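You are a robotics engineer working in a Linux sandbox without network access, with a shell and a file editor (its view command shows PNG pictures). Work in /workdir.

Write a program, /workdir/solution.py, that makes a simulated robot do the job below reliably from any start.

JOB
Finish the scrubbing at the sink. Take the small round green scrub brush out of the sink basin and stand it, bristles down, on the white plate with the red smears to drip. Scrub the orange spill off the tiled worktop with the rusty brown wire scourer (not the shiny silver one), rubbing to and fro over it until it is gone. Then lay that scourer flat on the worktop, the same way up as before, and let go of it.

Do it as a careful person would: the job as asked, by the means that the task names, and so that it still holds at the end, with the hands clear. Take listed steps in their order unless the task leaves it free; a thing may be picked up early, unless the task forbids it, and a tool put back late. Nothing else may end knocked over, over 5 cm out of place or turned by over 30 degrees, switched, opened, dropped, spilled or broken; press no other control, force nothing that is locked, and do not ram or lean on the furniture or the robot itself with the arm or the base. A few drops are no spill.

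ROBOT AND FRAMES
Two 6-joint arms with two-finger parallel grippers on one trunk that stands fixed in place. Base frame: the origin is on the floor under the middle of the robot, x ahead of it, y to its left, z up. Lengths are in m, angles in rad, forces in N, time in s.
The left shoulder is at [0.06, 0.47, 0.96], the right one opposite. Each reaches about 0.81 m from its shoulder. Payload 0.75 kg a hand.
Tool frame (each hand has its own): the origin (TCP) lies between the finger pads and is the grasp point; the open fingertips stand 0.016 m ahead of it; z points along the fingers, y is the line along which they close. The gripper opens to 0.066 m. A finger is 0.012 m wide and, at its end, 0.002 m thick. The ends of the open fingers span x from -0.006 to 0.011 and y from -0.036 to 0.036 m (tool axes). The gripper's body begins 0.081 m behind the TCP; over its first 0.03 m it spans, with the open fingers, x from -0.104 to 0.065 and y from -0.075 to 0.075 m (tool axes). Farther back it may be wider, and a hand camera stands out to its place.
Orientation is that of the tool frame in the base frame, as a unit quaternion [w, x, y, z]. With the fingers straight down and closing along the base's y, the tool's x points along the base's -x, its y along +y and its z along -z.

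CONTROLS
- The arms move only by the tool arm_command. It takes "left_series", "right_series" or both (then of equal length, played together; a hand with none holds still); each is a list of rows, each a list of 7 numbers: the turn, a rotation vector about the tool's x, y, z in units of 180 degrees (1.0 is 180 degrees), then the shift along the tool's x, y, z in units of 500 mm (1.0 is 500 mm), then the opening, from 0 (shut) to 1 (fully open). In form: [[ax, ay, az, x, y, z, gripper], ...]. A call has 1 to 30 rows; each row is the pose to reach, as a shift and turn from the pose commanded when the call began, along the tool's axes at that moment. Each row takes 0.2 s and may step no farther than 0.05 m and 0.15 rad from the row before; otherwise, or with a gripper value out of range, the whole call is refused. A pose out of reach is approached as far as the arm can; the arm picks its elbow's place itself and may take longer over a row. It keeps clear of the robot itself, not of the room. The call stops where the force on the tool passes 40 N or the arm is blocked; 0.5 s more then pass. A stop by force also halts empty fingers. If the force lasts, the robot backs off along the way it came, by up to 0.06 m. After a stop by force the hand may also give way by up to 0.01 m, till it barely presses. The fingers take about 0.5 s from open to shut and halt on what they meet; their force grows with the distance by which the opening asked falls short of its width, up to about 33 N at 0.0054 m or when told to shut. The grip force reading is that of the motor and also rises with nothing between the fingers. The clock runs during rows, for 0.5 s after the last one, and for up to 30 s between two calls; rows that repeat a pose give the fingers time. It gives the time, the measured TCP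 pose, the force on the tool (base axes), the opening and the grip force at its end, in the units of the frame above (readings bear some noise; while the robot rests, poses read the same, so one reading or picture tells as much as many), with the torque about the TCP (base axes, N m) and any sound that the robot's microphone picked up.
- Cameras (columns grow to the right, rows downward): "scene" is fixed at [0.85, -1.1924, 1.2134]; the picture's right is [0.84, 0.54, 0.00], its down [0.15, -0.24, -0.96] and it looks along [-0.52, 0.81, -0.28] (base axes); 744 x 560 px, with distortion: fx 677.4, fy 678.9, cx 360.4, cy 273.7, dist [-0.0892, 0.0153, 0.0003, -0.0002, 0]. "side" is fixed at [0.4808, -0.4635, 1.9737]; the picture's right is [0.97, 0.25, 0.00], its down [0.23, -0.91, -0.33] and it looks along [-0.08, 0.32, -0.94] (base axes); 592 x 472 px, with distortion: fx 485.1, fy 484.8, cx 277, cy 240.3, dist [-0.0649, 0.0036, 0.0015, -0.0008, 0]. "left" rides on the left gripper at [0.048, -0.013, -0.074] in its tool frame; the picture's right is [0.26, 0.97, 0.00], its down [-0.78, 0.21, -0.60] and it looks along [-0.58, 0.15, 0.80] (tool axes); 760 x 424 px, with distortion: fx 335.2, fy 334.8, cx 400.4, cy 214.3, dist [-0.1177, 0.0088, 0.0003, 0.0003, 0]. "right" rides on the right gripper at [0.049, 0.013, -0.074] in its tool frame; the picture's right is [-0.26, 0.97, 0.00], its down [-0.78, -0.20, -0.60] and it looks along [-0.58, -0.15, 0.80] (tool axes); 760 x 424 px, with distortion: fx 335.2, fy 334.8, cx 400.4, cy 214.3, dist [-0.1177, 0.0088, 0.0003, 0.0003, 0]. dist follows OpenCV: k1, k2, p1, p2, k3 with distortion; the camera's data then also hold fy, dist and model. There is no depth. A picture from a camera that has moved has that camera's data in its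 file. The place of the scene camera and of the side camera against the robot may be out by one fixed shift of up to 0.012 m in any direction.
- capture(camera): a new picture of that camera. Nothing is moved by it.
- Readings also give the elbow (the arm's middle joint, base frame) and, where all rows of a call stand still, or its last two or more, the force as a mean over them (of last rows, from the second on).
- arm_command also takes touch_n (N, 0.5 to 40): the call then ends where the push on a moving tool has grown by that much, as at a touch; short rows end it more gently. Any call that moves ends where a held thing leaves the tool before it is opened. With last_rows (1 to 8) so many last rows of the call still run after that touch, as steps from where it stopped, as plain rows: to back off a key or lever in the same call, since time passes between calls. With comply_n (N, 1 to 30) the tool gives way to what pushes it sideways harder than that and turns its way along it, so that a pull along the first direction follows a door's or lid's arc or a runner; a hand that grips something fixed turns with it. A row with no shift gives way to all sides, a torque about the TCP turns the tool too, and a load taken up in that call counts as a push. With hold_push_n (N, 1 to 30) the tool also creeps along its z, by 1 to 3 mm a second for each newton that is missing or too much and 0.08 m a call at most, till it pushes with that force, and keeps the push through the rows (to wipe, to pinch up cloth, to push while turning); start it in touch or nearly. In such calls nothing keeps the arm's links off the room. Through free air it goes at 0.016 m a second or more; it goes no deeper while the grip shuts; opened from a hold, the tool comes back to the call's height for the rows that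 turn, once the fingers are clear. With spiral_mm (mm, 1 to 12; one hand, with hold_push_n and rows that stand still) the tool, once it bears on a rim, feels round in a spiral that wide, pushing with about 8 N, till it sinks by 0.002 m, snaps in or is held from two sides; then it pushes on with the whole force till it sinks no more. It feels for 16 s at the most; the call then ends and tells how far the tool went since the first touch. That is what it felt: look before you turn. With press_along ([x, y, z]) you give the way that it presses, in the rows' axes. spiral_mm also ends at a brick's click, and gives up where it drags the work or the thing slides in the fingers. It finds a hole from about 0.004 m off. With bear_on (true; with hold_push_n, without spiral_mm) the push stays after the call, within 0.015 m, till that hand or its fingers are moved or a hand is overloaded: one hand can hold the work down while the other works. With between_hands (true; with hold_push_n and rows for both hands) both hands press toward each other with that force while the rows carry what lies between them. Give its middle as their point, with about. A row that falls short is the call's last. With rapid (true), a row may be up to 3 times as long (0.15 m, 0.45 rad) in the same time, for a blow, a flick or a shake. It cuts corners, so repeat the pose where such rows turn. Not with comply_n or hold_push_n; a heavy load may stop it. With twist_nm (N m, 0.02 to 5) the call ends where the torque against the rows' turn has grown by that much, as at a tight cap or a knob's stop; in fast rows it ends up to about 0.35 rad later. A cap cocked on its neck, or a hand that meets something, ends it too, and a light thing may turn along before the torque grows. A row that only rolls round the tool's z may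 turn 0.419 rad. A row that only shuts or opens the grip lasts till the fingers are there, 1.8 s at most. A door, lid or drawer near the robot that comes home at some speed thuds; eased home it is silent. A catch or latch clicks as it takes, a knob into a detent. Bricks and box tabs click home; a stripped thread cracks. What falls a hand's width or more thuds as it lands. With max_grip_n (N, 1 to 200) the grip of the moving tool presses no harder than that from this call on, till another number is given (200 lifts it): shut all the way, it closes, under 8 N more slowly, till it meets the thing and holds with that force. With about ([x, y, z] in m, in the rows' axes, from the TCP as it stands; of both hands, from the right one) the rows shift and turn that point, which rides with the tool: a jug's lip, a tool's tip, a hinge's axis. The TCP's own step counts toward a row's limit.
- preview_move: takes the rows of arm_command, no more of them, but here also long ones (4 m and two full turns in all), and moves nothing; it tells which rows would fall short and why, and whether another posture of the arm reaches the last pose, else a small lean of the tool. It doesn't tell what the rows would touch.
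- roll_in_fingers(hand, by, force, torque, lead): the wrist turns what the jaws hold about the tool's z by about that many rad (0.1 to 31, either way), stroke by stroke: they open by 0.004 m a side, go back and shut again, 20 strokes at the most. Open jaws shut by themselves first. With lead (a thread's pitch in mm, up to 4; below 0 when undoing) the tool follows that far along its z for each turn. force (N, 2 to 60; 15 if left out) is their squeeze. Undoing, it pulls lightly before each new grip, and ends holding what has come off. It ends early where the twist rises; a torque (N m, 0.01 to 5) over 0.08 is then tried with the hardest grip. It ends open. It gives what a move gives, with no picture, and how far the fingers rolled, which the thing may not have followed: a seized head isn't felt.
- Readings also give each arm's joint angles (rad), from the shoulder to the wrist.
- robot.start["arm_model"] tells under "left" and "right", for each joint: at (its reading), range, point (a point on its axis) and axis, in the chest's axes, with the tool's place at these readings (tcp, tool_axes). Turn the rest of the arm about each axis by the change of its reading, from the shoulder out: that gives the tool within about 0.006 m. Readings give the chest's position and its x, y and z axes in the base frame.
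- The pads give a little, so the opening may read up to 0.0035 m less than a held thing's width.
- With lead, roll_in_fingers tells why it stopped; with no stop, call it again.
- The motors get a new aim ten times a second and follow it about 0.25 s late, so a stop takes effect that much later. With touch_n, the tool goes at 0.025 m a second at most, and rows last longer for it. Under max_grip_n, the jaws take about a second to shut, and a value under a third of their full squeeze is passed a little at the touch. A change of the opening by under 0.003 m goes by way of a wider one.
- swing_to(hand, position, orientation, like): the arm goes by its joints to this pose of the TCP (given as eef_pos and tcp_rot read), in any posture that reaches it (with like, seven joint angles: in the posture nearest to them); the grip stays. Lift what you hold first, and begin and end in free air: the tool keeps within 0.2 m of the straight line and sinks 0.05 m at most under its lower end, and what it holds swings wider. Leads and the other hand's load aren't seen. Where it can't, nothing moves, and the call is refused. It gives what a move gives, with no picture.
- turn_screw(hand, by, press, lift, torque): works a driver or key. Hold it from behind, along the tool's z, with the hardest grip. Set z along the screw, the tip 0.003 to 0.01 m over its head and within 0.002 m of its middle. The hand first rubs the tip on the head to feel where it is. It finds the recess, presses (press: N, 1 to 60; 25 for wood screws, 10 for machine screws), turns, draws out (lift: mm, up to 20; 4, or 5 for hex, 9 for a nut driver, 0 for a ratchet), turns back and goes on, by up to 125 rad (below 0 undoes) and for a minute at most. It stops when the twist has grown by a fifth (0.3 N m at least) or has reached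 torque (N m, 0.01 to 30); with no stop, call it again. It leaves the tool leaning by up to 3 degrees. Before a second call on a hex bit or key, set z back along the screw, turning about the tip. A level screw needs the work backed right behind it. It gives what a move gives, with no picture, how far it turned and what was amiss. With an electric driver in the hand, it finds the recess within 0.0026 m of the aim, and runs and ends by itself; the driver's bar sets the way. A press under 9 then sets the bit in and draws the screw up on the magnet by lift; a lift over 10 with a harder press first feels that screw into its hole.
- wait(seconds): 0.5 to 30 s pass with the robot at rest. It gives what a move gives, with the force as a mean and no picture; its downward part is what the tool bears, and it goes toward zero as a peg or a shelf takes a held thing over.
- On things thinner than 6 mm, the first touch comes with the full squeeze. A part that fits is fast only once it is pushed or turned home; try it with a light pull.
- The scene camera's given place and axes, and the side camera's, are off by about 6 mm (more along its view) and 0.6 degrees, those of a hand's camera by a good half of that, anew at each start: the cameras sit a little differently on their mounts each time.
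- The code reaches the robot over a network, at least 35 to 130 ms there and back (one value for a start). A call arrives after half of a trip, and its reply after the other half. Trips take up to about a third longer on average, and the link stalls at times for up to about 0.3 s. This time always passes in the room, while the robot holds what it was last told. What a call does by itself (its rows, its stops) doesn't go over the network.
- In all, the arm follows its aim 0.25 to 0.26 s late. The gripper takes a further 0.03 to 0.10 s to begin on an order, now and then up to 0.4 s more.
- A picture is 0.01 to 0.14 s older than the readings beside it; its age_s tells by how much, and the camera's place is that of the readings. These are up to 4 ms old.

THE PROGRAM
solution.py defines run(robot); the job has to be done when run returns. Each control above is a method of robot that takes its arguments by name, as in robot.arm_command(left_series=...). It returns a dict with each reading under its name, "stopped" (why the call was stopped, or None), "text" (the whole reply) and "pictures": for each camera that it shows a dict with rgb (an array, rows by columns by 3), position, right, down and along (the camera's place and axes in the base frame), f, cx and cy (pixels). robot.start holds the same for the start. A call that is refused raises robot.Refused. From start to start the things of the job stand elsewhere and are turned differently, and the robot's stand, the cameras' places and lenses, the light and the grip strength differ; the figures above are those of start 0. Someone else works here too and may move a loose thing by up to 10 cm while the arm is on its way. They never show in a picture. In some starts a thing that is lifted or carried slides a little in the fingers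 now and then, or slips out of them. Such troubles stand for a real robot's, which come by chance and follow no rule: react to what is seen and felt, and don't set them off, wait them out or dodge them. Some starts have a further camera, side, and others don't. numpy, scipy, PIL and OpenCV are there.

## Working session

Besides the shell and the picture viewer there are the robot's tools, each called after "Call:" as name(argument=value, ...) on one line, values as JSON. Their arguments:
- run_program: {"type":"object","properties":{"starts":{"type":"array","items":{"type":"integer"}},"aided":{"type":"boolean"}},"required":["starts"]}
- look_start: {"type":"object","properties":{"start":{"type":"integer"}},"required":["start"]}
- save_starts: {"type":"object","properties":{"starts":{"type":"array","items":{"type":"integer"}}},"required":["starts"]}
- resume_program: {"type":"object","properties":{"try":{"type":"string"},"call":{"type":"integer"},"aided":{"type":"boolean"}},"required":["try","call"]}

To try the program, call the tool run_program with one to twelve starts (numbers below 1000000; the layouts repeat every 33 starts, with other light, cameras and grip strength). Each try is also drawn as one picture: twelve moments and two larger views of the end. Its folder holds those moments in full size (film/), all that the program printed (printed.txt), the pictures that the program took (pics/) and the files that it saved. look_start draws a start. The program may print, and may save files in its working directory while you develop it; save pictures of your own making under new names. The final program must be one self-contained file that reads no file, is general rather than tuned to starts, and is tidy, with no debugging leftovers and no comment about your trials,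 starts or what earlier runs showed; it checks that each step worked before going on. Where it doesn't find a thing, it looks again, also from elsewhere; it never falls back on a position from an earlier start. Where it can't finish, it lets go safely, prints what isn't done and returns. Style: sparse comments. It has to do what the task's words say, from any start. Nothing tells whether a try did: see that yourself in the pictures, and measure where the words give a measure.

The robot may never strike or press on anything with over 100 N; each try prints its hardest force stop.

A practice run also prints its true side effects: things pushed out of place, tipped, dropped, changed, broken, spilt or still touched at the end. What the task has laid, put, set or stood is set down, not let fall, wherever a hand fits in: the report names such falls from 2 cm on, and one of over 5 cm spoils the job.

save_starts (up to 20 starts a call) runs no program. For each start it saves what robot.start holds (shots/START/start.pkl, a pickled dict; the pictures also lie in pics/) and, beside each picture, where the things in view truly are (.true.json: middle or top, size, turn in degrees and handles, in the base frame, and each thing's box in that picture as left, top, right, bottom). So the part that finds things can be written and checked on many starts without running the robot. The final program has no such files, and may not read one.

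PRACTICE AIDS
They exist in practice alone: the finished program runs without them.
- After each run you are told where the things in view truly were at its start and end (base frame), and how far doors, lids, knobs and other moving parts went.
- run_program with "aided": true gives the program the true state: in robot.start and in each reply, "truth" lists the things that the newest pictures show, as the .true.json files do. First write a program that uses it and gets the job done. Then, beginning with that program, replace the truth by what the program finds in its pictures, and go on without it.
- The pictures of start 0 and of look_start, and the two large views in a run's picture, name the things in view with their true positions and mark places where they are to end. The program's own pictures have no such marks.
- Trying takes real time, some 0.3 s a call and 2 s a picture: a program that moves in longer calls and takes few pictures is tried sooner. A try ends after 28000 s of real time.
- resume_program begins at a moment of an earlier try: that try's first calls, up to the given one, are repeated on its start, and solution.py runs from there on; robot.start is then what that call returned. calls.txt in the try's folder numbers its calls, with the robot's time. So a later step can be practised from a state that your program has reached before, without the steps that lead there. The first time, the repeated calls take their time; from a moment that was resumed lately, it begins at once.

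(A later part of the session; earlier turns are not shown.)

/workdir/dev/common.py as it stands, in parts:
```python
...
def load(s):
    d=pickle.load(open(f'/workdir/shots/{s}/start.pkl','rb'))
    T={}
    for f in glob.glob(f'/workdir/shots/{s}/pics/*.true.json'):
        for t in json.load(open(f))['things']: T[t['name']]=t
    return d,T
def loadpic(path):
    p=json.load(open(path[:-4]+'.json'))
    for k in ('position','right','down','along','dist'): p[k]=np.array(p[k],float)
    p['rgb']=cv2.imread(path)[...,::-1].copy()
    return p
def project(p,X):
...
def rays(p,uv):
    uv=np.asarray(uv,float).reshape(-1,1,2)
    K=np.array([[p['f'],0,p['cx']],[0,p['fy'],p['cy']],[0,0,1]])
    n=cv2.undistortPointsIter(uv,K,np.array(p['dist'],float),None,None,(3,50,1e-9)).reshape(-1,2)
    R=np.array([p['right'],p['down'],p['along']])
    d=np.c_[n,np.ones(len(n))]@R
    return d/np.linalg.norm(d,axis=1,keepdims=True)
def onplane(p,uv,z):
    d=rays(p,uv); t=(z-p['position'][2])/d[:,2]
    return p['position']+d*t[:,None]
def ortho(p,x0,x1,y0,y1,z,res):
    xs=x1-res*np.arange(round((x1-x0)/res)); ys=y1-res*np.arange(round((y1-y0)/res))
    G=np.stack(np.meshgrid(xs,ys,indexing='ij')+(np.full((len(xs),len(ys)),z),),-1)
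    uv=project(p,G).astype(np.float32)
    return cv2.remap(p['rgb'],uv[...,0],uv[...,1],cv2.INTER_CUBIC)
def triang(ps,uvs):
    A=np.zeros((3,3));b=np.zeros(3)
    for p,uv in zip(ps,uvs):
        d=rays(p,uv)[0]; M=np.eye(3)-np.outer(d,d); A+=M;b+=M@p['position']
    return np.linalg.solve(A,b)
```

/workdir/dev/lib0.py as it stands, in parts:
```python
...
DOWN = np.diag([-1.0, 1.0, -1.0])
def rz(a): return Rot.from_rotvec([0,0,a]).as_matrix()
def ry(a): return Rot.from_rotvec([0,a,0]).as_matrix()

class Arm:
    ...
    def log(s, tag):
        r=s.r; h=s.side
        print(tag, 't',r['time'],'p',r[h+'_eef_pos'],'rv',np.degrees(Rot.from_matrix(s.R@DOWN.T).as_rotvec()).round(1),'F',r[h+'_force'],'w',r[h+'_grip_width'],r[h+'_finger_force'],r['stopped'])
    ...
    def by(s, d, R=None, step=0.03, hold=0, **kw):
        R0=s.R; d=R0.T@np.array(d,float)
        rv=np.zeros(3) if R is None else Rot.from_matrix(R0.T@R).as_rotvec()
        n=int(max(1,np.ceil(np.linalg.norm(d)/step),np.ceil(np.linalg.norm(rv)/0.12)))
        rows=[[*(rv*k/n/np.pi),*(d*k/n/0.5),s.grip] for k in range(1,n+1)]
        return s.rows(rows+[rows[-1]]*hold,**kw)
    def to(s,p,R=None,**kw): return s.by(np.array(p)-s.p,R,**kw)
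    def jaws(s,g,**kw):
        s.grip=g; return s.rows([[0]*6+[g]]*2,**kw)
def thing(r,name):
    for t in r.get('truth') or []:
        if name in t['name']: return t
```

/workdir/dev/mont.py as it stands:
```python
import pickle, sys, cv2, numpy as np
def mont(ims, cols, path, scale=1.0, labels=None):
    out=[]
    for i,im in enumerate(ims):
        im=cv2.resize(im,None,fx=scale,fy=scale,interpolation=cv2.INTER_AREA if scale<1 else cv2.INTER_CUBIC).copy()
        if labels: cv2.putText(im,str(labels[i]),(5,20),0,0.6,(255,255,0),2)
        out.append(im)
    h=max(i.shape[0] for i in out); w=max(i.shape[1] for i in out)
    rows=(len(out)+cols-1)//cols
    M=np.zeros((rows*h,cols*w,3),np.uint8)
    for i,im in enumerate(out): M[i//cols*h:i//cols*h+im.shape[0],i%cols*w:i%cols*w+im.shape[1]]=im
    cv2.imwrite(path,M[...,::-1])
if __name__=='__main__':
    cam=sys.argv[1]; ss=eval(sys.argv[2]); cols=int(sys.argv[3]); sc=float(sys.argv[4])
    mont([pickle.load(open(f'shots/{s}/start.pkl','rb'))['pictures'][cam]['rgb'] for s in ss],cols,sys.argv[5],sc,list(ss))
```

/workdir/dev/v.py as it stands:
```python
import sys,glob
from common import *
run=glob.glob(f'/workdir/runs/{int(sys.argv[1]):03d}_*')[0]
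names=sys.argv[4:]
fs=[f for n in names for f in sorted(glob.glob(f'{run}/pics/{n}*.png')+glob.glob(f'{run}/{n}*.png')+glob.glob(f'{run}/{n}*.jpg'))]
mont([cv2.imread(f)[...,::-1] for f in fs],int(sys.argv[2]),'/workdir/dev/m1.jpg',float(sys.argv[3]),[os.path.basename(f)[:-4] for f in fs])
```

View /workdir/dev/m1.jpg

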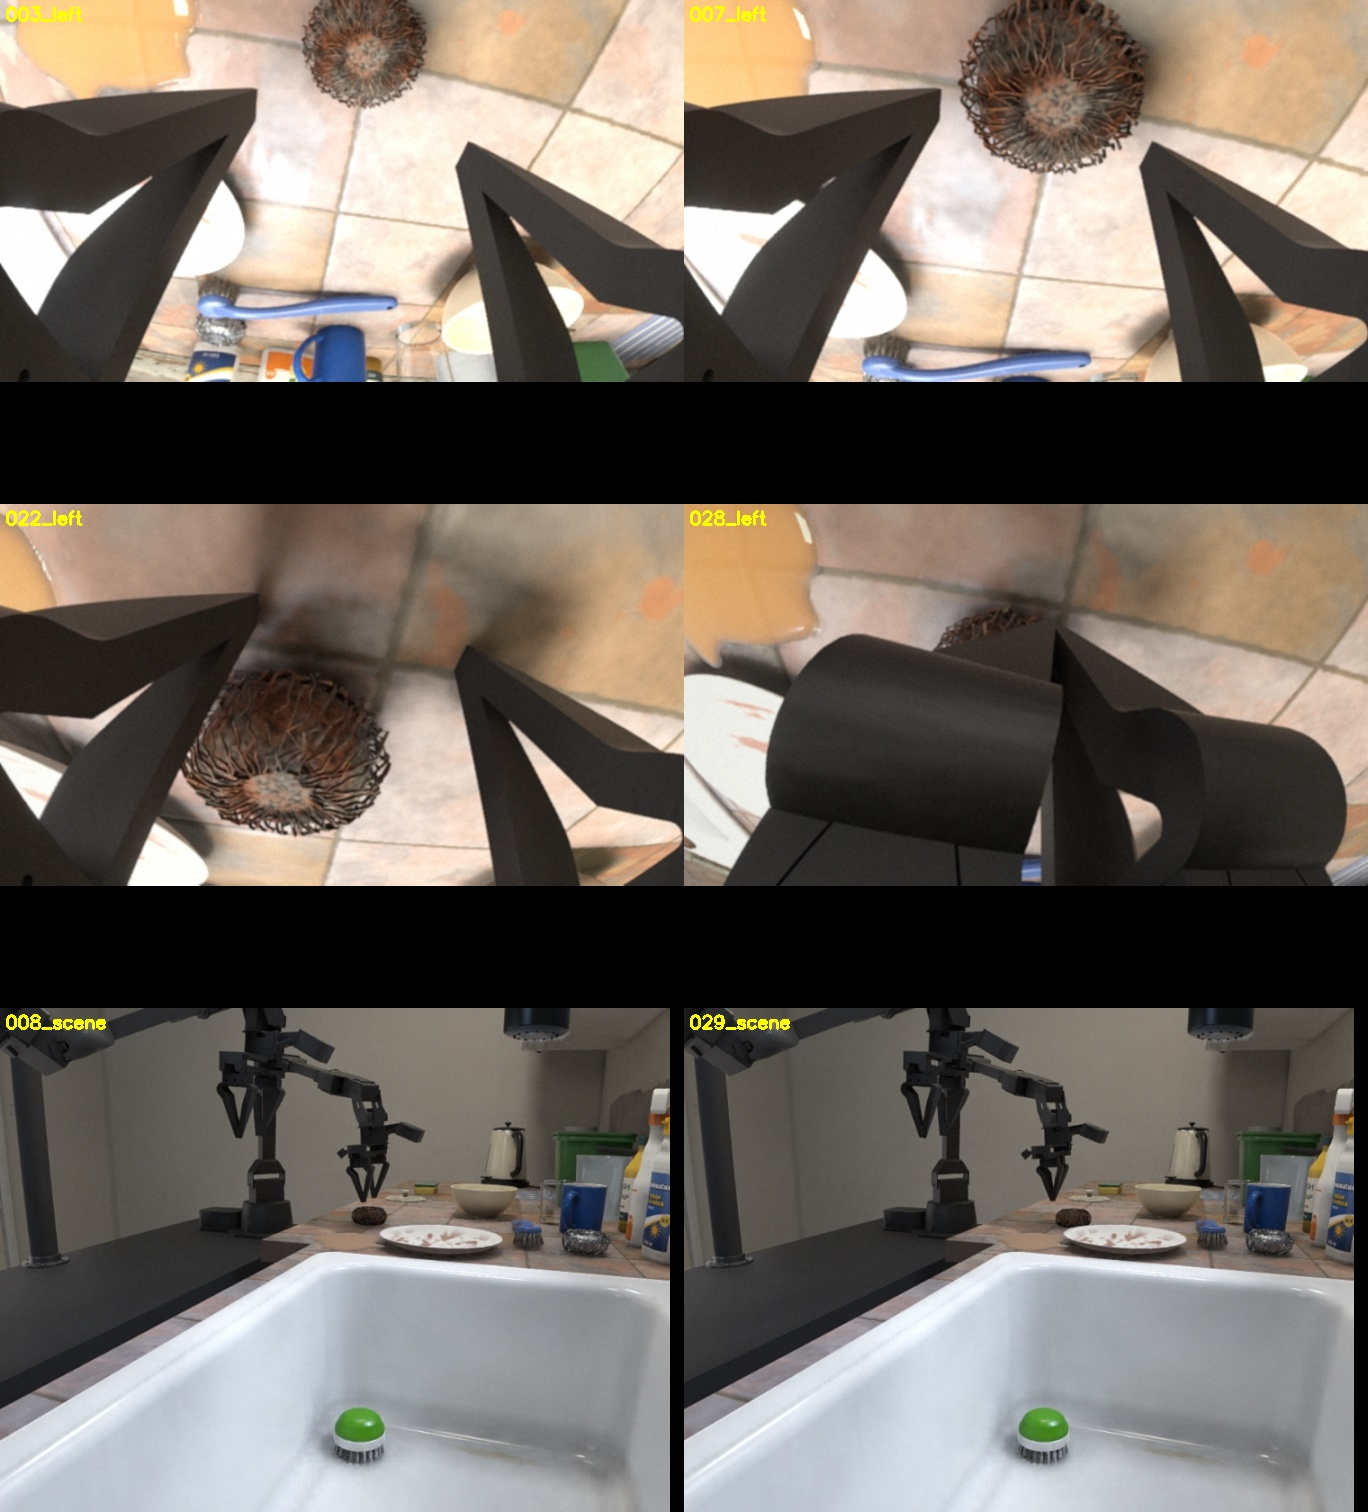

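```bash
cd /workdir; cat >> dev/lib0.py <<'E'
def quat(R):
    x,y,z,w=Rot.from_matrix(R).as_quat(); return [float(w),float(x),float(y),float(z)]
E
cat > dev/e1.py <<'E'
def run(robot):
    L=Arm(robot,'left'); Rr=Arm(robot,'right')
    S=np.array(thing(robot.start,'rusty')['centre']); P=np.array(thing(robot.start,'plate')['centre'])
    t0=time.time()
    Rr.r=robot.swing_to(hand='right',position=[P[0]-0.17,P[1]-0.2,0.98],orientation=quat(rz(1.4)@ry(-0.6)@DOWN)); print(Rr.r['text'][:200])
    L.to(S+[0.003,0,0.06],DOWN); L.to(S+[0.003,0,0.04],DOWN); L.log('c')
    robot.capture(camera='left')
    L.to(S+[0.003,0,0.011],DOWN,step=0.008); L.log('d'); print(thing(L.r,'rusty'))
    robot.capture(camera='left')
    L.rows([[0]*6+[g] for g in np.linspace(0.95,0,10)]); L.grip=0; L.log('shut'); print(thing(L.r,'rusty'))
    L.by([0,0,0.06]); L.log('up')
    r=robot.capture(camera='left'); print(thing(r,'rusty'))
    C=P+[-0.165,0,0]
    L.to([C[0],C[1],0.96],DOWN); L.log('over'); print(thing(L.r,'rusty'))
    robot.capture(camera='right')
    for k in range(8):
        L.by([0,0,-0.004],hold=2); L.log('d'); print(thing(L.r,'rusty')['centre'])
    robot.capture(camera='right')
    for k in range(2):
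        rows=[[0,0,0,0,y/0.5,0,0] for y in [0.02,0.04,0.06,0.04,0.02,0,-0.02,-0.04,-0.06,-0.04,-0.02,0]*2]
        L.rows(rows); L.log('rub'); print(thing(L.r,'rusty'))
        robot.capture(camera='right')
    L.by([0,0,0.06]); L.by([-0.1,0.1,0.06]); L.log('up')
    for c in ('right','side'): r=robot.capture(camera=c)
    print([t['name'] for t in r['truth']], time.time()-t0)
E
cat dev/lib0.py dev/e1.py > solution.py
```

```text
(no output)
```

Call:
run_program(starts=[9], aided=true)

```text
start 9: the program ran to its end; ended at 36 s after 28 calls; force stops 0; side effects: old scourer is still touched; picture: runs/004_start9/film.png
truly, at the start (base frame, m): palm scrub brush middle [0.501, -0.174, 0.723], turned 27.0 degrees; side plate middle [0.55, 0.12, 0.913], turned -90.0 degrees; worn rusty scourer middle [0.382, 0.295, 0.92], turned 27.0 degrees; cereal bowl middle [0.6, 0.5, 0.937], turned -90.0 degrees; dish brush middle [0.685, 0.275, 0.923], turned -86.0 degrees; top drawer middle [0.552, 0.32, 0.767], slid to 0.0 (shut 0.0, open 0.64); mug middle [0.785, 0.33, 0.95], turned -120.0 degrees; tumbler middle [0.76, 0.46, 0.949], turned -90.0 degrees; steel scourer middle [0.78, 0.17, 0.92], turned -90.0 degrees
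truly, at the end (base frame, m): palm scrub brush middle [0.501, -0.174, 0.723], turned 27.0 degrees; side plate middle [0.55, 0.12, 0.913], turned -90.0 degrees; worn rusty scourer middle [0.284, 0.217, 1.025]; top drawer middle [0.552, 0.32, 0.767], slid to 0.0 (shut 0.0, open 0.64); dish brush middle [0.685, 0.275, 0.923], turned -86.0 degrees; cereal bowl middle [0.6, 0.5, 0.937], turned -90.0 degrees
truly, parts that move: top drawer slides from 0 (shut) to 640 (open) mm: 0 at the start, 0 to 0 on the way, 0 at the end; second drawer slides from 0 (shut) to 640 (open) mm: 0 at the start, 0 to 0 on the way, 0 at the end
.5 -0.8  0.2] F [6.0, -1.7, 13.0] w 0.0086 32.8 None
{'name': 'worn rusty scourer', 'centre': [0.382, 0.297, 0.92], 'corners': [[0.414, 0.308, 0.911], [0.36, 0.32, 0.909], [0.348, 0.285, 0.915], [0.411, 0.275, 0.919]], 'top_z': 0.941}
up t 11.0 p [0.384, 0.2954, 0.9738] rv [0.9 1.6 0.2] F [1.7, 0.2, -8.8] w 0.0084 32.7 None
{'name': 'worn rusty scourer', 'centre': [0.379, 0.299, 0.955], 'corners': [[0.41, 0.31, 0.953], [0.345, 0.309, 0.957], [0.346, 0.284, 0.953], [0.407, 0.277, 0.956]], 'top_z': 0.981}
over t 12.8 p [0.3882, 0.1219, 0.9736] rv [-0.6 -1.1 -0.1] F [-11.4, 13.1, -5.5] w 0.0084 32.4 None
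{'name': 'worn rusty scourer', 'centre': [0.381, 0.12, 0.954], 'corners': [[0.412, 0.131, 0.952], [0.359, 0.141, 0.955], [0.349, 0.104, 0.951], [0.409, 0.098, 0.958]], 'top_z': 0.981}
d t 14.0 p [0.3888, 0.1201, 0.9724] rv [-0.6 -1.3 -0.1] F [-4.3, 5.4, 1.0] w 0.0084 32.9 None
[0.382, 0.118, 0.953]
d t 15.2 p [0.3895, 0.1191, 0.97] rv [-0.8 -1.5 -0.1] F [2.7, -1.3, 6.5] w 0.0084 32.5 None
[0.382, 0.117, 0.95]
d t 16.3 p [0.3889, 0.1191, 0.9673] rv [-0.8 -1.5 -0.1] F [1.8, -0.8, 5.1] w 0.0084 32.3 None
[0.382, 0.116, 0.947]
d t 17.5 p [0.3882, 0.1189, 0.9635] rv [-0.8 -1.5 -0.1] F [2.3, -0.9, 6.4] w 0.0084 31.5 None
[0.381, 0.116, 0.943]
d t 18.6 p [0.3885, 0.1188, 0.9601] rv [-0.8 -1.5 -0.1] F [1.3, -1.8, 5.5] w 0.0084 32.4 None
[0.381, 0.116, 0.94]
d t 19.8 p [0.3883, 0.1187, 0.9554] rv [-0.8 -1.5 -0.1] F [1.2, -2.2, 6.4] w 0.0084 31.9 None
[0.381, 0.116, 0.935]
d t 21.0 p [0.3878, 0.1177, 0.9518] rv [-0.8 -1.5 -0.1] F [1.9, -0.9, 5.3] w 0.0084 31.6 None
[0.381, 0.115, 0.931]
d t 22.1 p [0.3879, 0.1177, 0.9486] rv [-0.9 -1.5 -0.1] F [2.4, -1.6, 6.1] w 0.0084 31.5 None
[0.381, 0.115, 0.928]
rub t 27.5 p [0.3857, 0.1101, 0.9423] rv [-1.1 -1.4 -0.2] F [11.2, -17.0, 10.1] w 0.0073 28.8 None
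{'name': 'worn rusty scourer', 'centre': [0.375, 0.103, 0.922], 'corners': [[0.403, 0.084, 0.926], [0.406, 0.117, 0.916], [0.348, 0.122, 0.922], [0.347, 0.083, 0.927]], 'top_z': 0.945}
rub t 33.0 p [0.3854, 0.1135, 0.9429] rv [-1.  -1.4 -0.1] F [11.5, -17.7, 10.3] w 0.0065 26.3 None
{'name': 'worn rusty scourer', 'centre': [0.375, 0.107, 0.921], 'corners': [[0.405, 0.091, 0.924], [0.404, 0.125, 0.917], [0.346, 0.123, 0.92], [0.349, 0.084, 0.927]], 'top_z': 0.944}
up t 35.9 p [0.2897, 0.2162, 1.0507] rv [-0.1 -0.8 -0.1] F [10.4, -10.5, 3.0] w 0.0067 26.6 None
['palm scrub brush', 'side plate', 'worn rusty scourer', 'top drawer', 'dish brush', 'cereal bowl'] 132.37788724899292
```

```bash
cd /workdir; sed -n 7,12p runs/004_start9/printed.txt | cut -c1-250; ls runs/004_start9/pics | grep png | tr '\n' ' '; python3 dev/v.py 4 3 0.7 '00[1-9]' '0[1-9]'
```

```text
left_finger_force
c t 4.4 p [0.3853, 0.2936, 0.9609] rv [ 0.1  0.1 -0.2] F [1.3, -0.3, 6.1] w 0.0659 0.1 None
d t 5.8 p [0.3857, 0.2952, 0.9343] rv [-0.1 -0.3  0.3] F [1.4, 1.5, 10.2] w 0.0659 0.0 None
{'name': 'worn rusty scourer', 'centre': [0.382, 0.299, 0.921], 'corners': [[0.415, 0.312, 0.923], [0.356, 0.327, 0.928], [0.349, 0.287, 0.92], [0.398, 0.267, 0.918]], 'top_z': 0.944}
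shut t 10.0 p [0.3871, 0.2935, 0.9331] rv [-0.5 -0.8  0.2] F [6.0, -1.7, 13.0] w 0.0086 32.8 None
{'name': 'worn rusty scourer', 'centre': [0.382, 0.297, 0.92], 'corners': [[0.414, 0.308, 0.911], [0.36, 0.32, 0.909], [0.348, 0.285, 0.915], [0.411, 0.275, 0.919]], 'top_z': 0.941}
000_left.png 000_right.png 000_scene.png 000_side.png 004_left.png 007_left.png 011_left.png 013_right.png 024_right.png 027_right.png 030_right.png 033_right.png 034_side.png 
```

View /workdir/dev/m1.jpg

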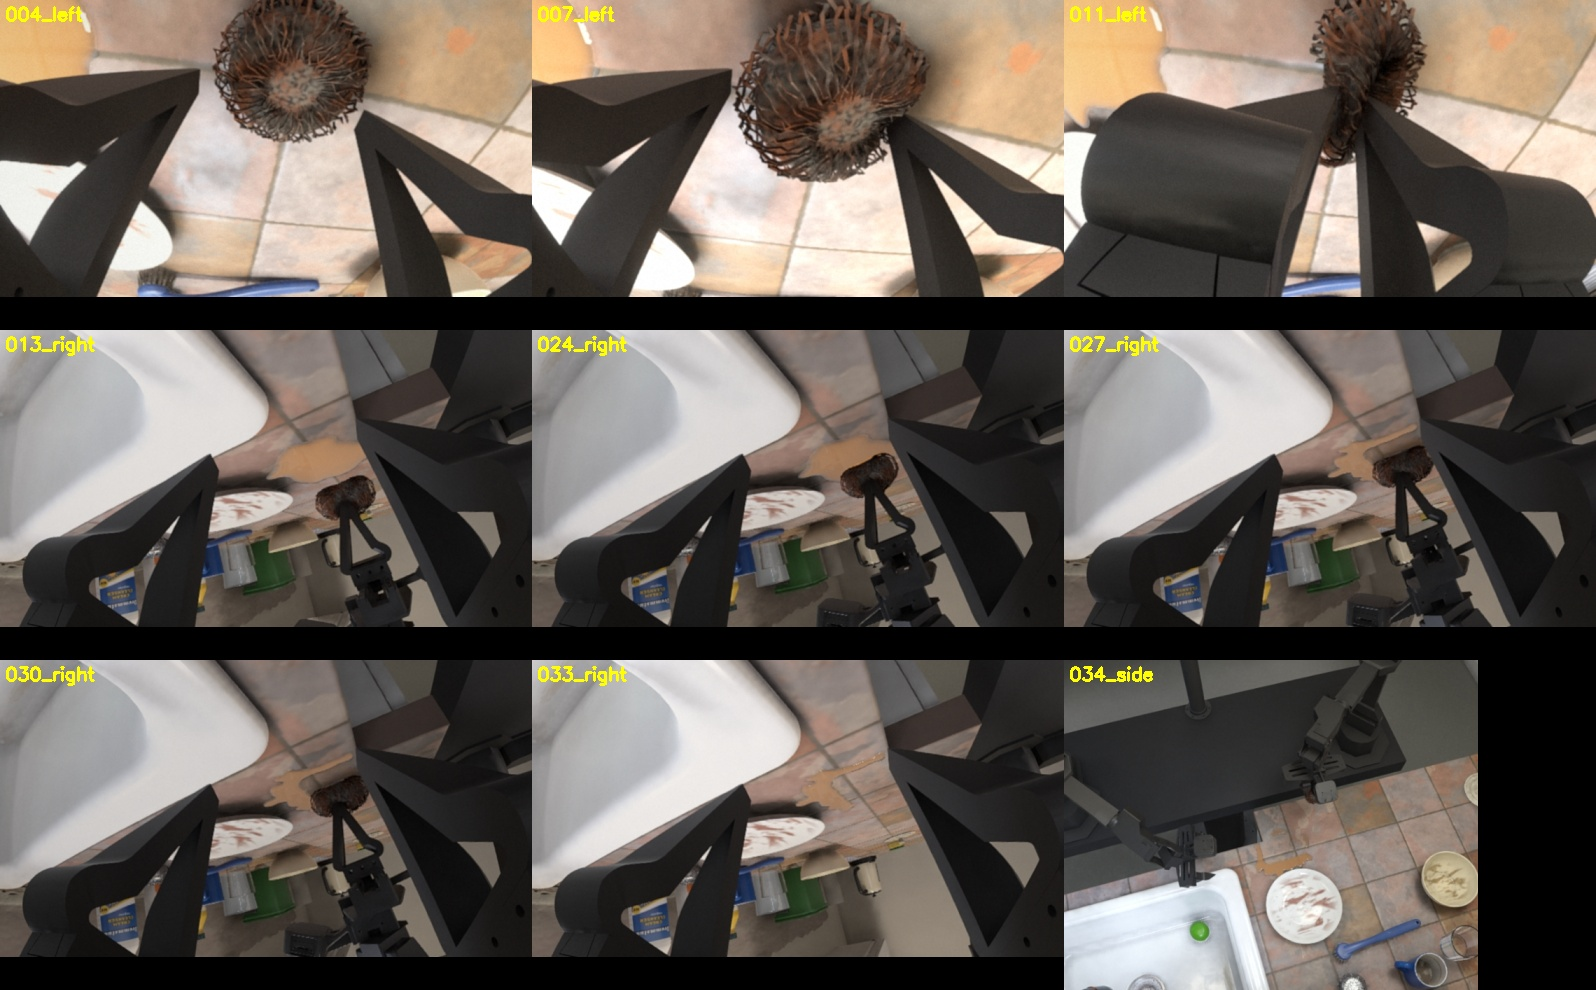

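```bash
cd /workdir; cat > dev/o3.py <<'E'
from common import *
ims=[]
for n in ['000_side','034_side','013_right','027_right','030_right','033_right']:
    p=loadpic(f'runs/004_start9/pics/{n}.png')
    ims.append(ortho(p,0.28,0.52,0.0,0.24,0.903,0.0006))
mont(ims,3,'dev/m1.jpg')
E
python3 dev/o3.py
```

```text
(no output)
```

View /workdir/dev/m1.jpg

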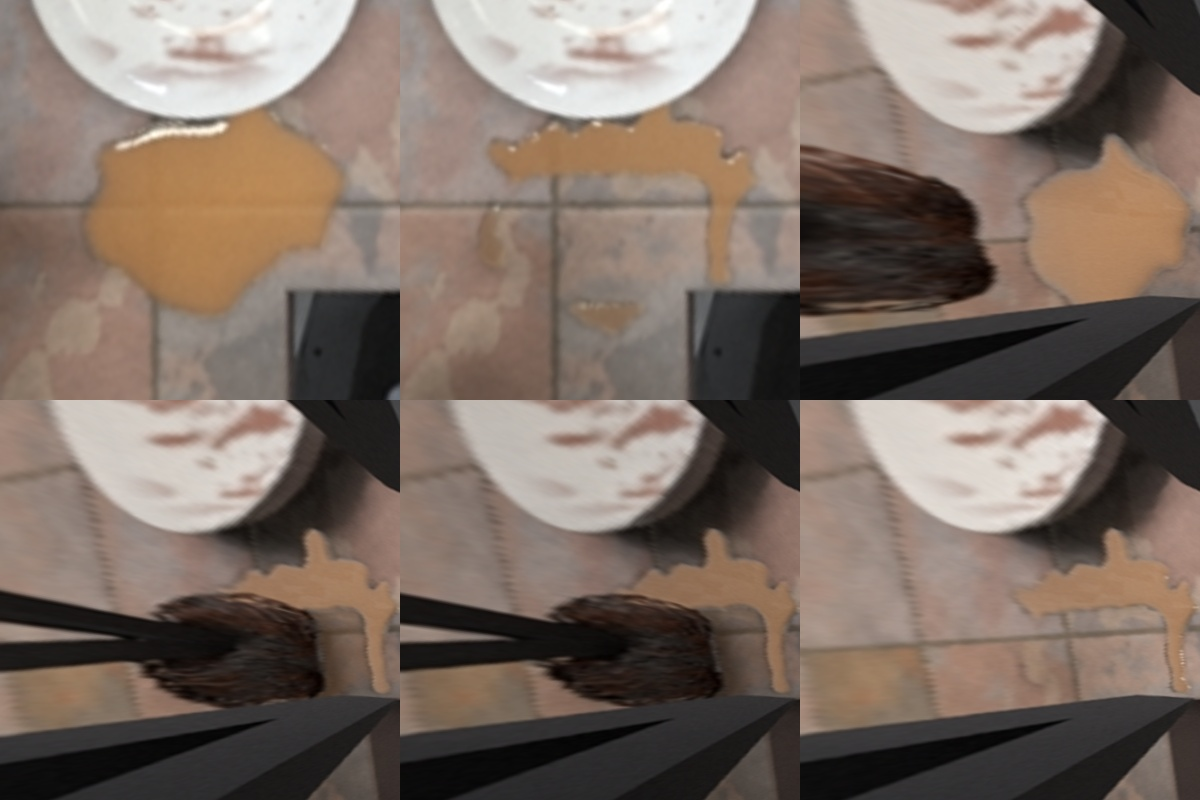

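```bash
cd /workdir; cat > dev/mosaic.py <<'E'
from common import *
X0,X1,Y0,Y1,RES=-0.32,0.32,-0.2,0.6,0.001
def hp(o):
    g=np.log(cv2.cvtColor(o,cv2.COLOR_RGB2GRAY).astype(np.float32)+8)
    return np.clip(cv2.GaussianBlur(g,(0,0),1.5)-cv2.GaussianBlur(g,(0,0),12),-.25,.25)
if __name__=='__main__':
    os_=[]
    for s in range(40):
        d,T=load(s); P=T['side plate']['centre']
        os_.append(ortho(d['pictures']['side'],P[0]+X0,P[0]+X1,P[1]+Y0,P[1]+Y1,0.903,RES))
    ref=np.median(np.array(os_),0).astype(np.uint8)
    for it in range(2):
        al=[];Ws=[]
        for o in os_:
            m=cv2.erode((o.sum(-1)>0).astype(np.uint8),np.ones((31,31)));m[:150]=0
            (dx,dy),_=cv2.phaseCorrelate(hp(ref)*m,hp(o)*m)
            W=np.float32([[1,0,dx],[0,1,dy]])
            try: c,W=cv2.findTransformECC(hp(ref),hp(o),W,cv2.MOTION_AFFINE,(3,40,1e-5),m,5)
            except Exception as e: print('fail')
            Ws.append(np.r_[W,[[0,0,1]]])
        Wm=np.linalg.inv(np.mean(Ws,0))
        for o,W in zip(os_,Ws):
            al.append(cv2.warpAffine(o,(W@Wm)[:2],o.shape[1::-1],flags=cv2.INTER_CUBIC|cv2.WARP_INVERSE_MAP))
        A=np.array(al); w=(A.sum(-1,keepdims=True)>200)
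        ref=((A*w).sum(0,dtype=np.float32)/np.maximum(w.sum(0),1)).astype(np.uint8)
    print(np.std([ (W@[600,400,1])[:2] for W in Ws],0))
    cv2.imwrite('dev/ref.png',ref[...,::-1])
E
python3 dev/mosaic.py
cat > dev/truecam.py <<'E'
from common import *
from mosaic import *
from scipy.spatial.transform import Rotation as Rot
from scipy.optimize import least_squares
from scipy.ndimage import map_coordinates
ref=cv2.imread('/workdir/dev/ref.png')[...,::-1]
xs=X1-RES*np.arange(ref.shape[0]); ys=Y1-RES*np.arange(ref.shape[1])
GX,GY=np.meshgrid(xs,ys,indexing='ij')
ok=(np.hypot(GX,GY)>0.125)&(np.hypot(GX-.05,GY-.4)>0.13)&(GX<0.1)&(GX>-0.29)&(GY>-0.13)&~((GX<-0.2)&(GY<-0.04))
def feat(o):
    g=np.log(o.astype(np.float32)+8)
    return np.clip(cv2.GaussianBlur(g,(0,0),1.5)-cv2.GaussianBlur(g,(0,0),8),-.15,.15)
FR=feat(ref)
def mod(p,x):
    q=dict(p); E=Rot.from_rotvec(x[:3]).as_matrix()
    for k in('right','down','along'): q[k]=E@p[k]
    q['position']=p['position']+x[3:]; return q
def truecam(p,P):
    x=np.zeros(6)
    for sr in (45,15,6,4):
        q=mod(p,x); o=ortho(q,P[0]+X0,P[0]+X1,P[1]+Y0,P[1]+Y1,0.903,RES); f=feat(o)
        good=cv2.erode((o.max(-1)>95).astype(np.uint8),np.ones((9,9)))>0
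        W=[];U=[];h=22
        fr=cv2.copyMakeBorder(FR,sr,sr,sr,sr,0)
        for i in range(h,ref.shape[0]-h,12):
            for j in range(h,ref.shape[1]-h,12):
                if not good[i-h:i+h,j-h:j+h].all(): continue
                r=cv2.matchTemplate(fr[i-h:i+h+2*sr,j-h:j+h+2*sr],f[i-h:i+h,j-h:j+h],cv2.TM_CCOEFF_NORMED)
                _,c,_,(b,a)=cv2.minMaxLoc(r); ii,jj=i+a-sr,j+b-sr
                if c>0.55 and 0<=ii<ok.shape[0] and 0<=jj<ok.shape[1] and ok[ii,jj]:
                    W.append([P[0]+xs[ii],P[1]+ys[jj],0.903]); U.append(project(q,[P[0]+xs[i],P[1]+ys[j],0.903]))
        if len(W)<12: return None
        W=np.array(W);U=np.array(U)
        H,inl=cv2.findHomography(W[:,:2]*1000,onplane(q,U,0.903)[:,:2]*1000,cv2.RANSAC,2.0); inl=inl.ravel()>0
        W=W[inl];U=U[inl]
        r=least_squares(lambda x:np.r_[(onplane(mod(p,x),U,0.903)-W)[:,:2].ravel()*1000,x[3:]*30],x,loss='soft_l1'); x=r.x
    return x,len(W),np.sqrt(np.mean(r.fun**2))
if __name__=='__main__':
  for s in range(24):
    d,T=load(s); p=d['pictures']['left']
    r=truecam(p,T['side plate']['centre'])
    if r is None: continue
    x,n,e=r; tcp=np.array(d['left_eef_pos'])
    dt=p['position']+x[3:]+Rot.from_rotvec(x[:3]).apply(tcp-p['position'])-tcp
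    print(s,n,round(e,2),'rot',np.degrees(x[:3]).round(1),'cam',(x[3:]*1000).round(1),'tcp',(dt*1000).round(1))
E
python3 dev/truecam.py
```

```text
fail
fail
fail
fail
fail
fail
fail
fail
fail
fail
fail
fail
fail
fail
fail
fail
fail
fail
[90.46282087 67.89129164]
0 413 1.38 rot [ 0.4  2.9 -2.8] cam [ 2.6 28.3 12. ] tcp [-0.6 26.5  9.7]
1 385 0.93 rot [ 1.7 -2.   0.2] cam [-3.9 13.2  0.3] tcp [-1.4 15.6  2.4]
2 470 1.41 rot [-1.9  3.1 -1.8] cam [ 2.8 26.4  8.3] tcp [-1.  22.4  5.4]
3 477 1.33 rot [ 1.1 -2.2 -0.6] cam [-6.5 15.6  7.7] tcp [-3.5 16.5  9.9]
4 529 1.43 rot [0.8 0.1 0.1] cam [ 3.7 19.6  3.8] tcp [ 3.5 20.7  3.9]
5 390 1.17 rot [ 1.7 -0.4  1.7] cam [-0.9 14.7  8.7] tcp [-0.9 18.3  9.4]
6 411 1.36 rot [-1.2  1.7  0.1] cam [ 0.4 23.  11.3] tcp [-1.8 21.5  9.6]
7 368 1.41 rot [-2.6  1.2 -3.2] cam [-5.4 18.3  7.9] tcp [-6.4 12.2  6.5]
8 473 1.1 rot [1.4 0.7 1.4] cam [-0.1 10.1 21.3] tcp [-1.4 13.2 21.1]
9 387 0.76 rot [ 1.  -2.7 -2.7] cam [ 2.  16.3  2.5] tcp [ 6.1 15.2  5.1]
10 574 1.33 rot [ 0.7 -0.3  0.3] cam [-1.3 18.8  9.5] tcp [-1.  19.9  9.9]
11 458 1.37 rot [-1.  -1.1 -2. ] cam [-3.9 19.   3.1] tcp [-2.1 15.9  3.9]
12 602 1.35 rot [ 0.8 -2.9  1. ] cam [-7.8 12.4  8.8] tcp [-4.4 14.2 11.5]
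13 113 0.98 rot [1.8 0.4 4. ] cam [ 1.3 19.5 -5.5] tcp [-0.4 25.1 -5.3]
14 406 1.16 rot [ 0.8  1.1 -1.5] cam [-0.5 17.5 17.2] tcp [-1.6 17.2 16.5]
15 420 1.19 rot [-2.2  1.   0.1] cam [-10.7  20.7  17. ] tcp [-12.1  17.8  15.7]
16 602 1.22 rot [-2.3  1.4 -2.6] cam [-3.1 22.5 16.1] tcp [-4.5 17.3 14.5]
17 474 1.41 rot [-0.1  2.4 -1.4] cam [ 4.1 22.6 10.5] tcp [ 1.3 21.3  8.5]
18 429 1.34 rot [ 0.2 -0.3 -0.2] cam [-6.8 18.9  5.6] tcp [-6.3 18.9  5.9]
19 425 1.24 rot [-0.8 -1.4  0.7] cam [-5.  11.   7.6] tcp [-3.4 10.6  8.5]
20 448 1.05 rot [ 2.2 -2.  -0.1] cam [-4.   6.4  9.1] tcp [-1.4  9.1 11.4]
21 460 1.06 rot [-1.6 -1.1 -4.4] cam [-15.8  10.2  10.7] tcp [-13.5   4.4  11.3]
22 479 1.3 rot [-0.1 -1.9  0.1] cam [-12.6  10.5  15.4] tcp [-10.3  10.4  16.9]
23 455 0.91 rot [-1.7  1.7 -1.6] cam [ 0.9 20.6 10.5] tcp [-1.1 17.1  8.8]
```

```bash
cd /workdir; cat > dev/tri.py <<'E'
from common import *
def rel(s,c):
    d,T=load(s); p=dict(d['pictures'][c]); P=np.array(T['side plate']['centre']); P[2]=0
    p['position']=p['position']-P; return p
def cell(s,u,v): return [(u-(s%3)*595)/0.8,(v-(s//3)*448)/0.8]
spout={0:(447,119),1:(1020,179),2:(1661,194),3:(569,544),4:(1028,582),5:(1709,524),6:(447,959),7:(973,1065),8:(1620,989)}
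print('spout',triang([rel(s,'scene') for s in spout],[cell(s,*uv) for s,uv in spout.items()]))
ring={0:(451,48),1:(1028,103),2:(1672,121),4:(1034,508),6:None,7:(976,999),5:(1713,451),8:(1626,901)}
ring={k:v for k,v in ring.items() if v}
print('ring',triang([rel(s,'scene') for s in ring],[cell(s,*uv) for s,uv in ring.items()]))
p=rel(7,'scene')
for uv in [(976,999),(1000,935),(1070,908),(1135,935),(1162,1000),(1145,1150),(1130,1250)]:
    d=rays(p,cell(7,*uv))[0]; print((p['position']+d*(-0.47-p['position'][1])/d[1]).round(3))
ims=[]
for s,c in [(0,'scene'),(4,'scene'),(3,'scene'),(4,'side')]:
    p=rel(s,c); im=p['rgb'].copy()
    im=(255*(im/255.)**2.2).astype(np.uint8) if s!=0 else im
    for (x0,x1,y0,y1,z),col in [((-0.16,0.40,-0.80,-0.14,0.903),(255,0,0)),((-0.11,0.27,-0.75,-0.19,0.917),(0,255,0)),((-0.09,0.25,-0.73,-0.21,0.696),(0,0,255))]:
        cs=np.array([[x0,y0,z],[x1,y0,z],[x1,y1,z],[x0,y1,z],[x0,y0,z]])
        pts=np.concatenate([np.linspace(a,b,20) for a,b in zip(cs,cs[1:])])
        for u,v in project(p,pts): cv2.circle(im,(int(u),int(v)),1,col,-1)
    ims.append(im)
mont(ims,2,'dev/m1.jpg')
E
python3 dev/tri.py
```

```text
spout [ 0.10913145 -0.47767759  1.15582461]
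ring [ 0.10763797 -0.47336135  1.23571262]
[ 0.107 -0.47   1.233]
[ 0.131 -0.47   1.307]
[ 0.206 -0.47   1.337]
[ 0.277 -0.47   1.31 ]
[ 0.314 -0.47   1.242]
[ 0.32  -0.47   1.063]
[ 0.323 -0.47   0.925]
```

View /workdir/dev/m1.jpg

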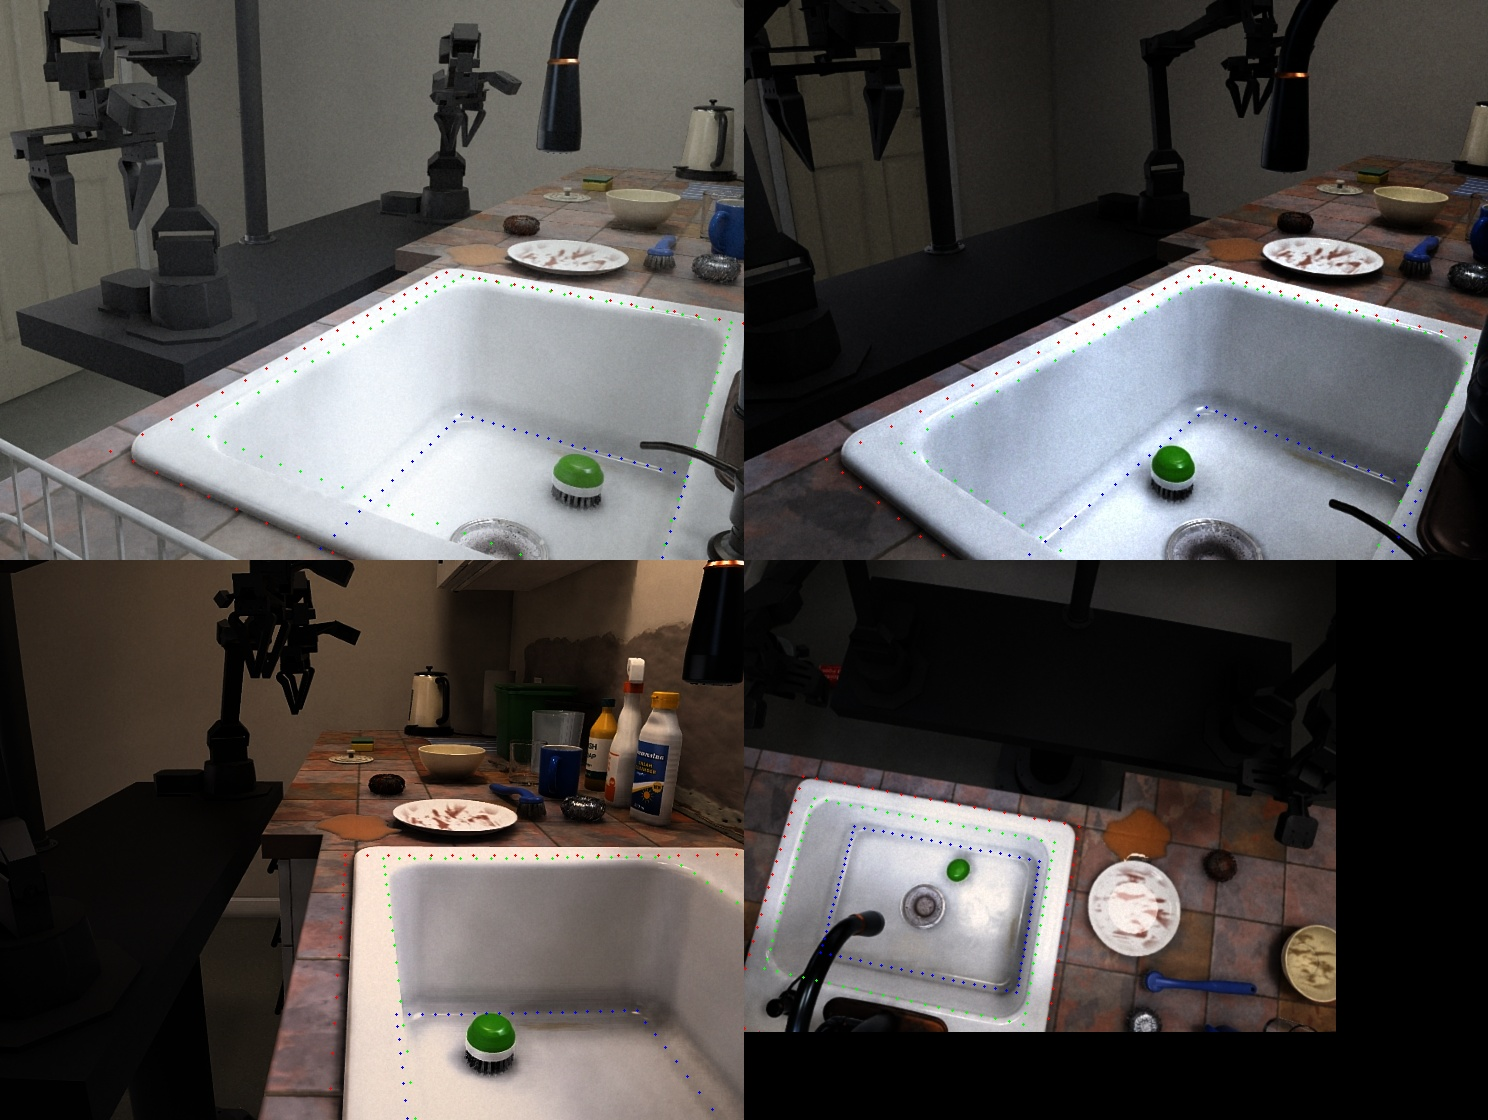

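```bash
cd /workdir; cat > dev/e1.py <<'E'
def run(robot):
    L=Arm(robot,'left'); Rr=Arm(robot,'right')
    S=np.array(thing(robot.start,'rusty')['centre']); P=np.array(thing(robot.start,'plate')['centre'])
    Rr.r=robot.swing_to(hand='right',position=[P[0]-0.2,P[1]-0.24,1.13],orientation=quat(rz(1.45)@DOWN))
    robot.capture(camera='right')
    L.to(S+[0.003,0,0.06],DOWN); L.to(S+[0.003,0,0.04],DOWN)
    L.to(S+[0.003,0,0.011],DOWN,step=0.008); L.log('d')
    L.jaws(0); L.log('shut')
    L.by([0,0,0.05]); L.log('up')
    C=P+[-0.165,-0.005,0]; C[2]=0
    L.r=robot.swing_to(hand='left',position=[C[0],C[1],0.97],orientation=quat(DOWN)); L.log('over')
    cmd=np.array([C[0],C[1],0.97])
    def path(pts,step=0.02):
        nonlocal cmd
        way=[];a=cmd
        for b in pts:
            b=np.array(b); n=int(np.ceil(np.linalg.norm(b-a)/step)); way+=[a+(b-a)*k/n for k in range(1,n+1)]; a=b
        for i in range(0,len(way),30):
            w=way[i:i+30]; L.rows([[0,0,0,*(DOWN.T@(x-cmd)/0.5),0] for x in w]); cmd=w[-1]; L.log('rub'); print(cmd.round(4),thing(L.r,'rusty')['centre'],thing(L.r,'plate')['centre'])
    z=0.937
    path([C+[0,0,z]],0.006)
    path([C+[0,y,z] for y in (0.02,-0.02,0.035,-0.035,0.05,-0.05,0.065,-0.065,0.08,-0.08,0.1)]); robot.capture(camera='right')
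    path([C+[0.02,y,z] for y in (0.08,-0.08,0.1)]); robot.capture(camera='right')
    path([C+[-0.02,y,z] for y in (0.08,-0.07,0.08)]+[C+[-0.04,y,z] for y in (0.08,-0.04,0.1)]); robot.capture(camera='right')
    for rad in (0.135,0.128,0.12):
        arc=[[P[0]-rad*np.cos(a),P[1]+rad*np.sin(a),z] for a in np.linspace(0.6,-0.7,10)]
        path(arc+arc[-2::-1]); robot.capture(camera='right')
    path([[S[0],S[1],0.97]])
    for c in ('right','side'): r=robot.capture(camera=c)
    path([[S[0],S[1],0.937]],0.006)
    L.jaws(1); L.by([0,0,0.06]); r=robot.capture(camera='left'); print(thing(r,'rusty'))
E
cat dev/lib0.py dev/e1.py > solution.py
```

```text
(no output)
```

Call:
run_program(starts=[9], aided=true)

```text
start 9: the program ran to its end; ended at 50 s after 30 calls; force stops 0; side effects: none; picture: runs/005_start9/film.png
truly, at the start (base frame, m): palm scrub brush middle [0.501, -0.174, 0.723], turned 27.0 degrees; side plate middle [0.55, 0.12, 0.913], turned -90.0 degrees; worn rusty scourer middle [0.382, 0.295, 0.92], turned 27.0 degrees; cereal bowl middle [0.6, 0.5, 0.937], turned -90.0 degrees; dish brush middle [0.685, 0.275, 0.923], turned -86.0 degrees; top drawer middle [0.552, 0.32, 0.767], slid to 0.0 (shut 0.0, open 0.64); mug middle [0.785, 0.33, 0.95], turned -120.0 degrees; tumbler middle [0.76, 0.46, 0.949], turned -90.0 degrees; steel scourer middle [0.78, 0.17, 0.92], turned -90.0 degrees
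truly, at the end (base frame, m): palm scrub brush middle [0.501, -0.174, 0.723], turned 27.0 degrees; side plate middle [0.55, 0.12, 0.913], turned -90.0 degrees; worn rusty scourer middle [0.356, 0.164, 0.921]; top drawer middle [0.552, 0.32, 0.767], slid to 0.0 (shut 0.0, open 0.64); dish brush middle [0.685, 0.275, 0.923], turned -86.0 degrees; steel scourer middle [0.78, 0.17, 0.92], turned -90.0 degrees; cereal bowl middle [0.6, 0.5, 0.937], turned -90.0 degrees; second drawer middle [0.552, 0.32, 0.614], slid to 0.0 (shut 0.0, open 0.64)
truly, parts that move: top drawer slides from 0 (shut) to 640 (open) mm: 0 at the start, 0 to 0 on the way, 0 at the end; second drawer slides from 0 (shut) to 640 (open) mm: 0 at the start, 0 to 0 on the way, 0 at the end
d t 5.5 p [0.3859, 0.2952, 0.9342] rv [-0.1 -0.2  0.2] F [1.8, 0.6, 10.8] w 0.0659 0.0 None
shut t 8.4 p [0.3861, 0.293, 0.9339] rv [-0.2 -0.8  0. ] F [2.2, -1.7, 11.3] w 0.0084 33.0 None
up t 9.4 p [0.3846, 0.2944, 0.9637] rv [0.9 1.8 0.3] F [1.9, -1.5, -8.0] w 0.0081 32.3 None
over t 10.7 p [0.3837, 0.1178, 0.9637] rv [ 0.3  0.6 -0.1] F [-12.5, 13.0, -4.7] w 0.0081 32.6 None
rub t 12.4 p [0.3859, 0.115, 0.9402] rv [-0.5 -0.1  0. ] F [2.4, -2.3, 11.1] w 0.0084 32.9 None
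[0.385 0.115 0.937] [0.378, 0.114, 0.922] [0.55, 0.12, 0.913]
rub t 19.0 p [0.3876, 0.111, 0.938] rv [0.3 0.  0.2] F [-11.0, 16.8, 3.1] w 0.0078 31.1 None
[0.385  0.1057 0.937 ] [0.379, 0.115, 0.922] [0.55, 0.12, 0.913]
rub t 25.4 p [0.3819, 0.206, 0.938] rv [-0.6  0.2 -0.3] F [10.3, -14.9, 12.2] w 0.0057 24.3 None
[0.385 0.215 0.937] [0.374, 0.209, 0.919] [0.55, 0.12, 0.913]
rub t 30.0 p [0.4015, 0.2031, 0.9375] rv [-0.7  0.2 -0.3] F [9.5, -15.0, 12.4] w 0.0057 23.7 None
[0.405 0.215 0.937] [0.394, 0.209, 0.919] [0.55, 0.12, 0.913]
rub t 36.6 p [0.343, 0.1203, 0.9367] rv [-0.5  0.  -0.3] F [8.6, -17.3, 12.6] w 0.0054 22.9 None
[0.345  0.1275 0.937 ] [0.335, 0.125, 0.919] [0.55, 0.12, 0.913]
rub t 38.2 p [0.3449, 0.2068, 0.9377] rv [-0.5  0.2 -0.3] F [7.9, -13.9, 11.7] w 0.0054 23.5 None
[0.345 0.215 0.937] [0.339, 0.213, 0.919] [0.55, 0.12, 0.913]
rub t 41.6 p [0.4452, 0.0406, 0.9302] rv [1.  0.8 0. ] F [-6.6, 7.4, 1.2] w 0.0027 14.7 None
[0.4386 0.1962 0.937 ] [0.436, 0.044, 0.922] [0.55, 0.12, 0.913]
rub t 42.4 p [0.4462, 0.0374, 0.9381] rv [-0.2 -0.2  0. ] F [-3.1, 3.9, 6.5] w 0.0027 14.9 None
[0.4444 0.1923 0.937 ] [0.435, 0.045, 0.92] [0.55, 0.12, 0.913]
rub t 43.2 p [0.4465, 0.036, 0.9444] rv [-0.9 -0.8 -0.1] F [-4.4, 4.0, 8.5] w 0.0022 12.8 None
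[0.451  0.1878 0.937 ] [0.434, 0.045, 0.919] [0.55, 0.12, 0.913]
rub t 45.3 p [0.3753, 0.1438, 0.9506] rv [1.8 1.8 0.2] F [14.4, -14.3, 1.1] w 0.0019 11.2 None
[0.382 0.295 0.97 ] [0.358, 0.162, 0.921] [0.55, 0.12, 0.913]
rub t 47.2 p [0.3765, 0.1416, 0.9338] rv [ 0.1  0.3 -0.1] F [10.7, -11.4, 8.9] w 0.0019 11.6 None
[0.382 0.295 0.937] [0.359, 0.158, 0.921] [0.55, 0.12, 0.913]
{'name': 'worn rusty scourer', 'centre': [0.356, 0.164, 0.921], 'corners': [[0.383, 0.137, 0.917], [0.371, 0.197, 0.915], [0.323, 0.179, 0.927], [0.35, 0.126, 0.931]], 'top_z': 0.938}
```

```bash
cd /workdir; cat > dev/o3.py <<'E'
from common import *
run=glob.glob(f'/workdir/runs/{int(sys.argv[1]):03d}_*')[0]
d,T=load(int(run.split('start')[1])%33); P=T['side plate']['centre']
ims=[];lab=[]
for f in sorted(glob.glob(run+'/pics/*.png'))[4:]:
    p=loadpic(f)
    ims.append(ortho(p,P[0]-0.27,P[0]-0.03,P[1]-0.15,P[1]+0.15,0.903,0.0008) if 'left' not in f else cv2.resize(p['rgb'],(375,209)));lab.append(os.path.basename(f))
mont(ims,4,'dev/m1.jpg',1,lab)
E
python3 dev/o3.py 5
```

```text
(no output)
```

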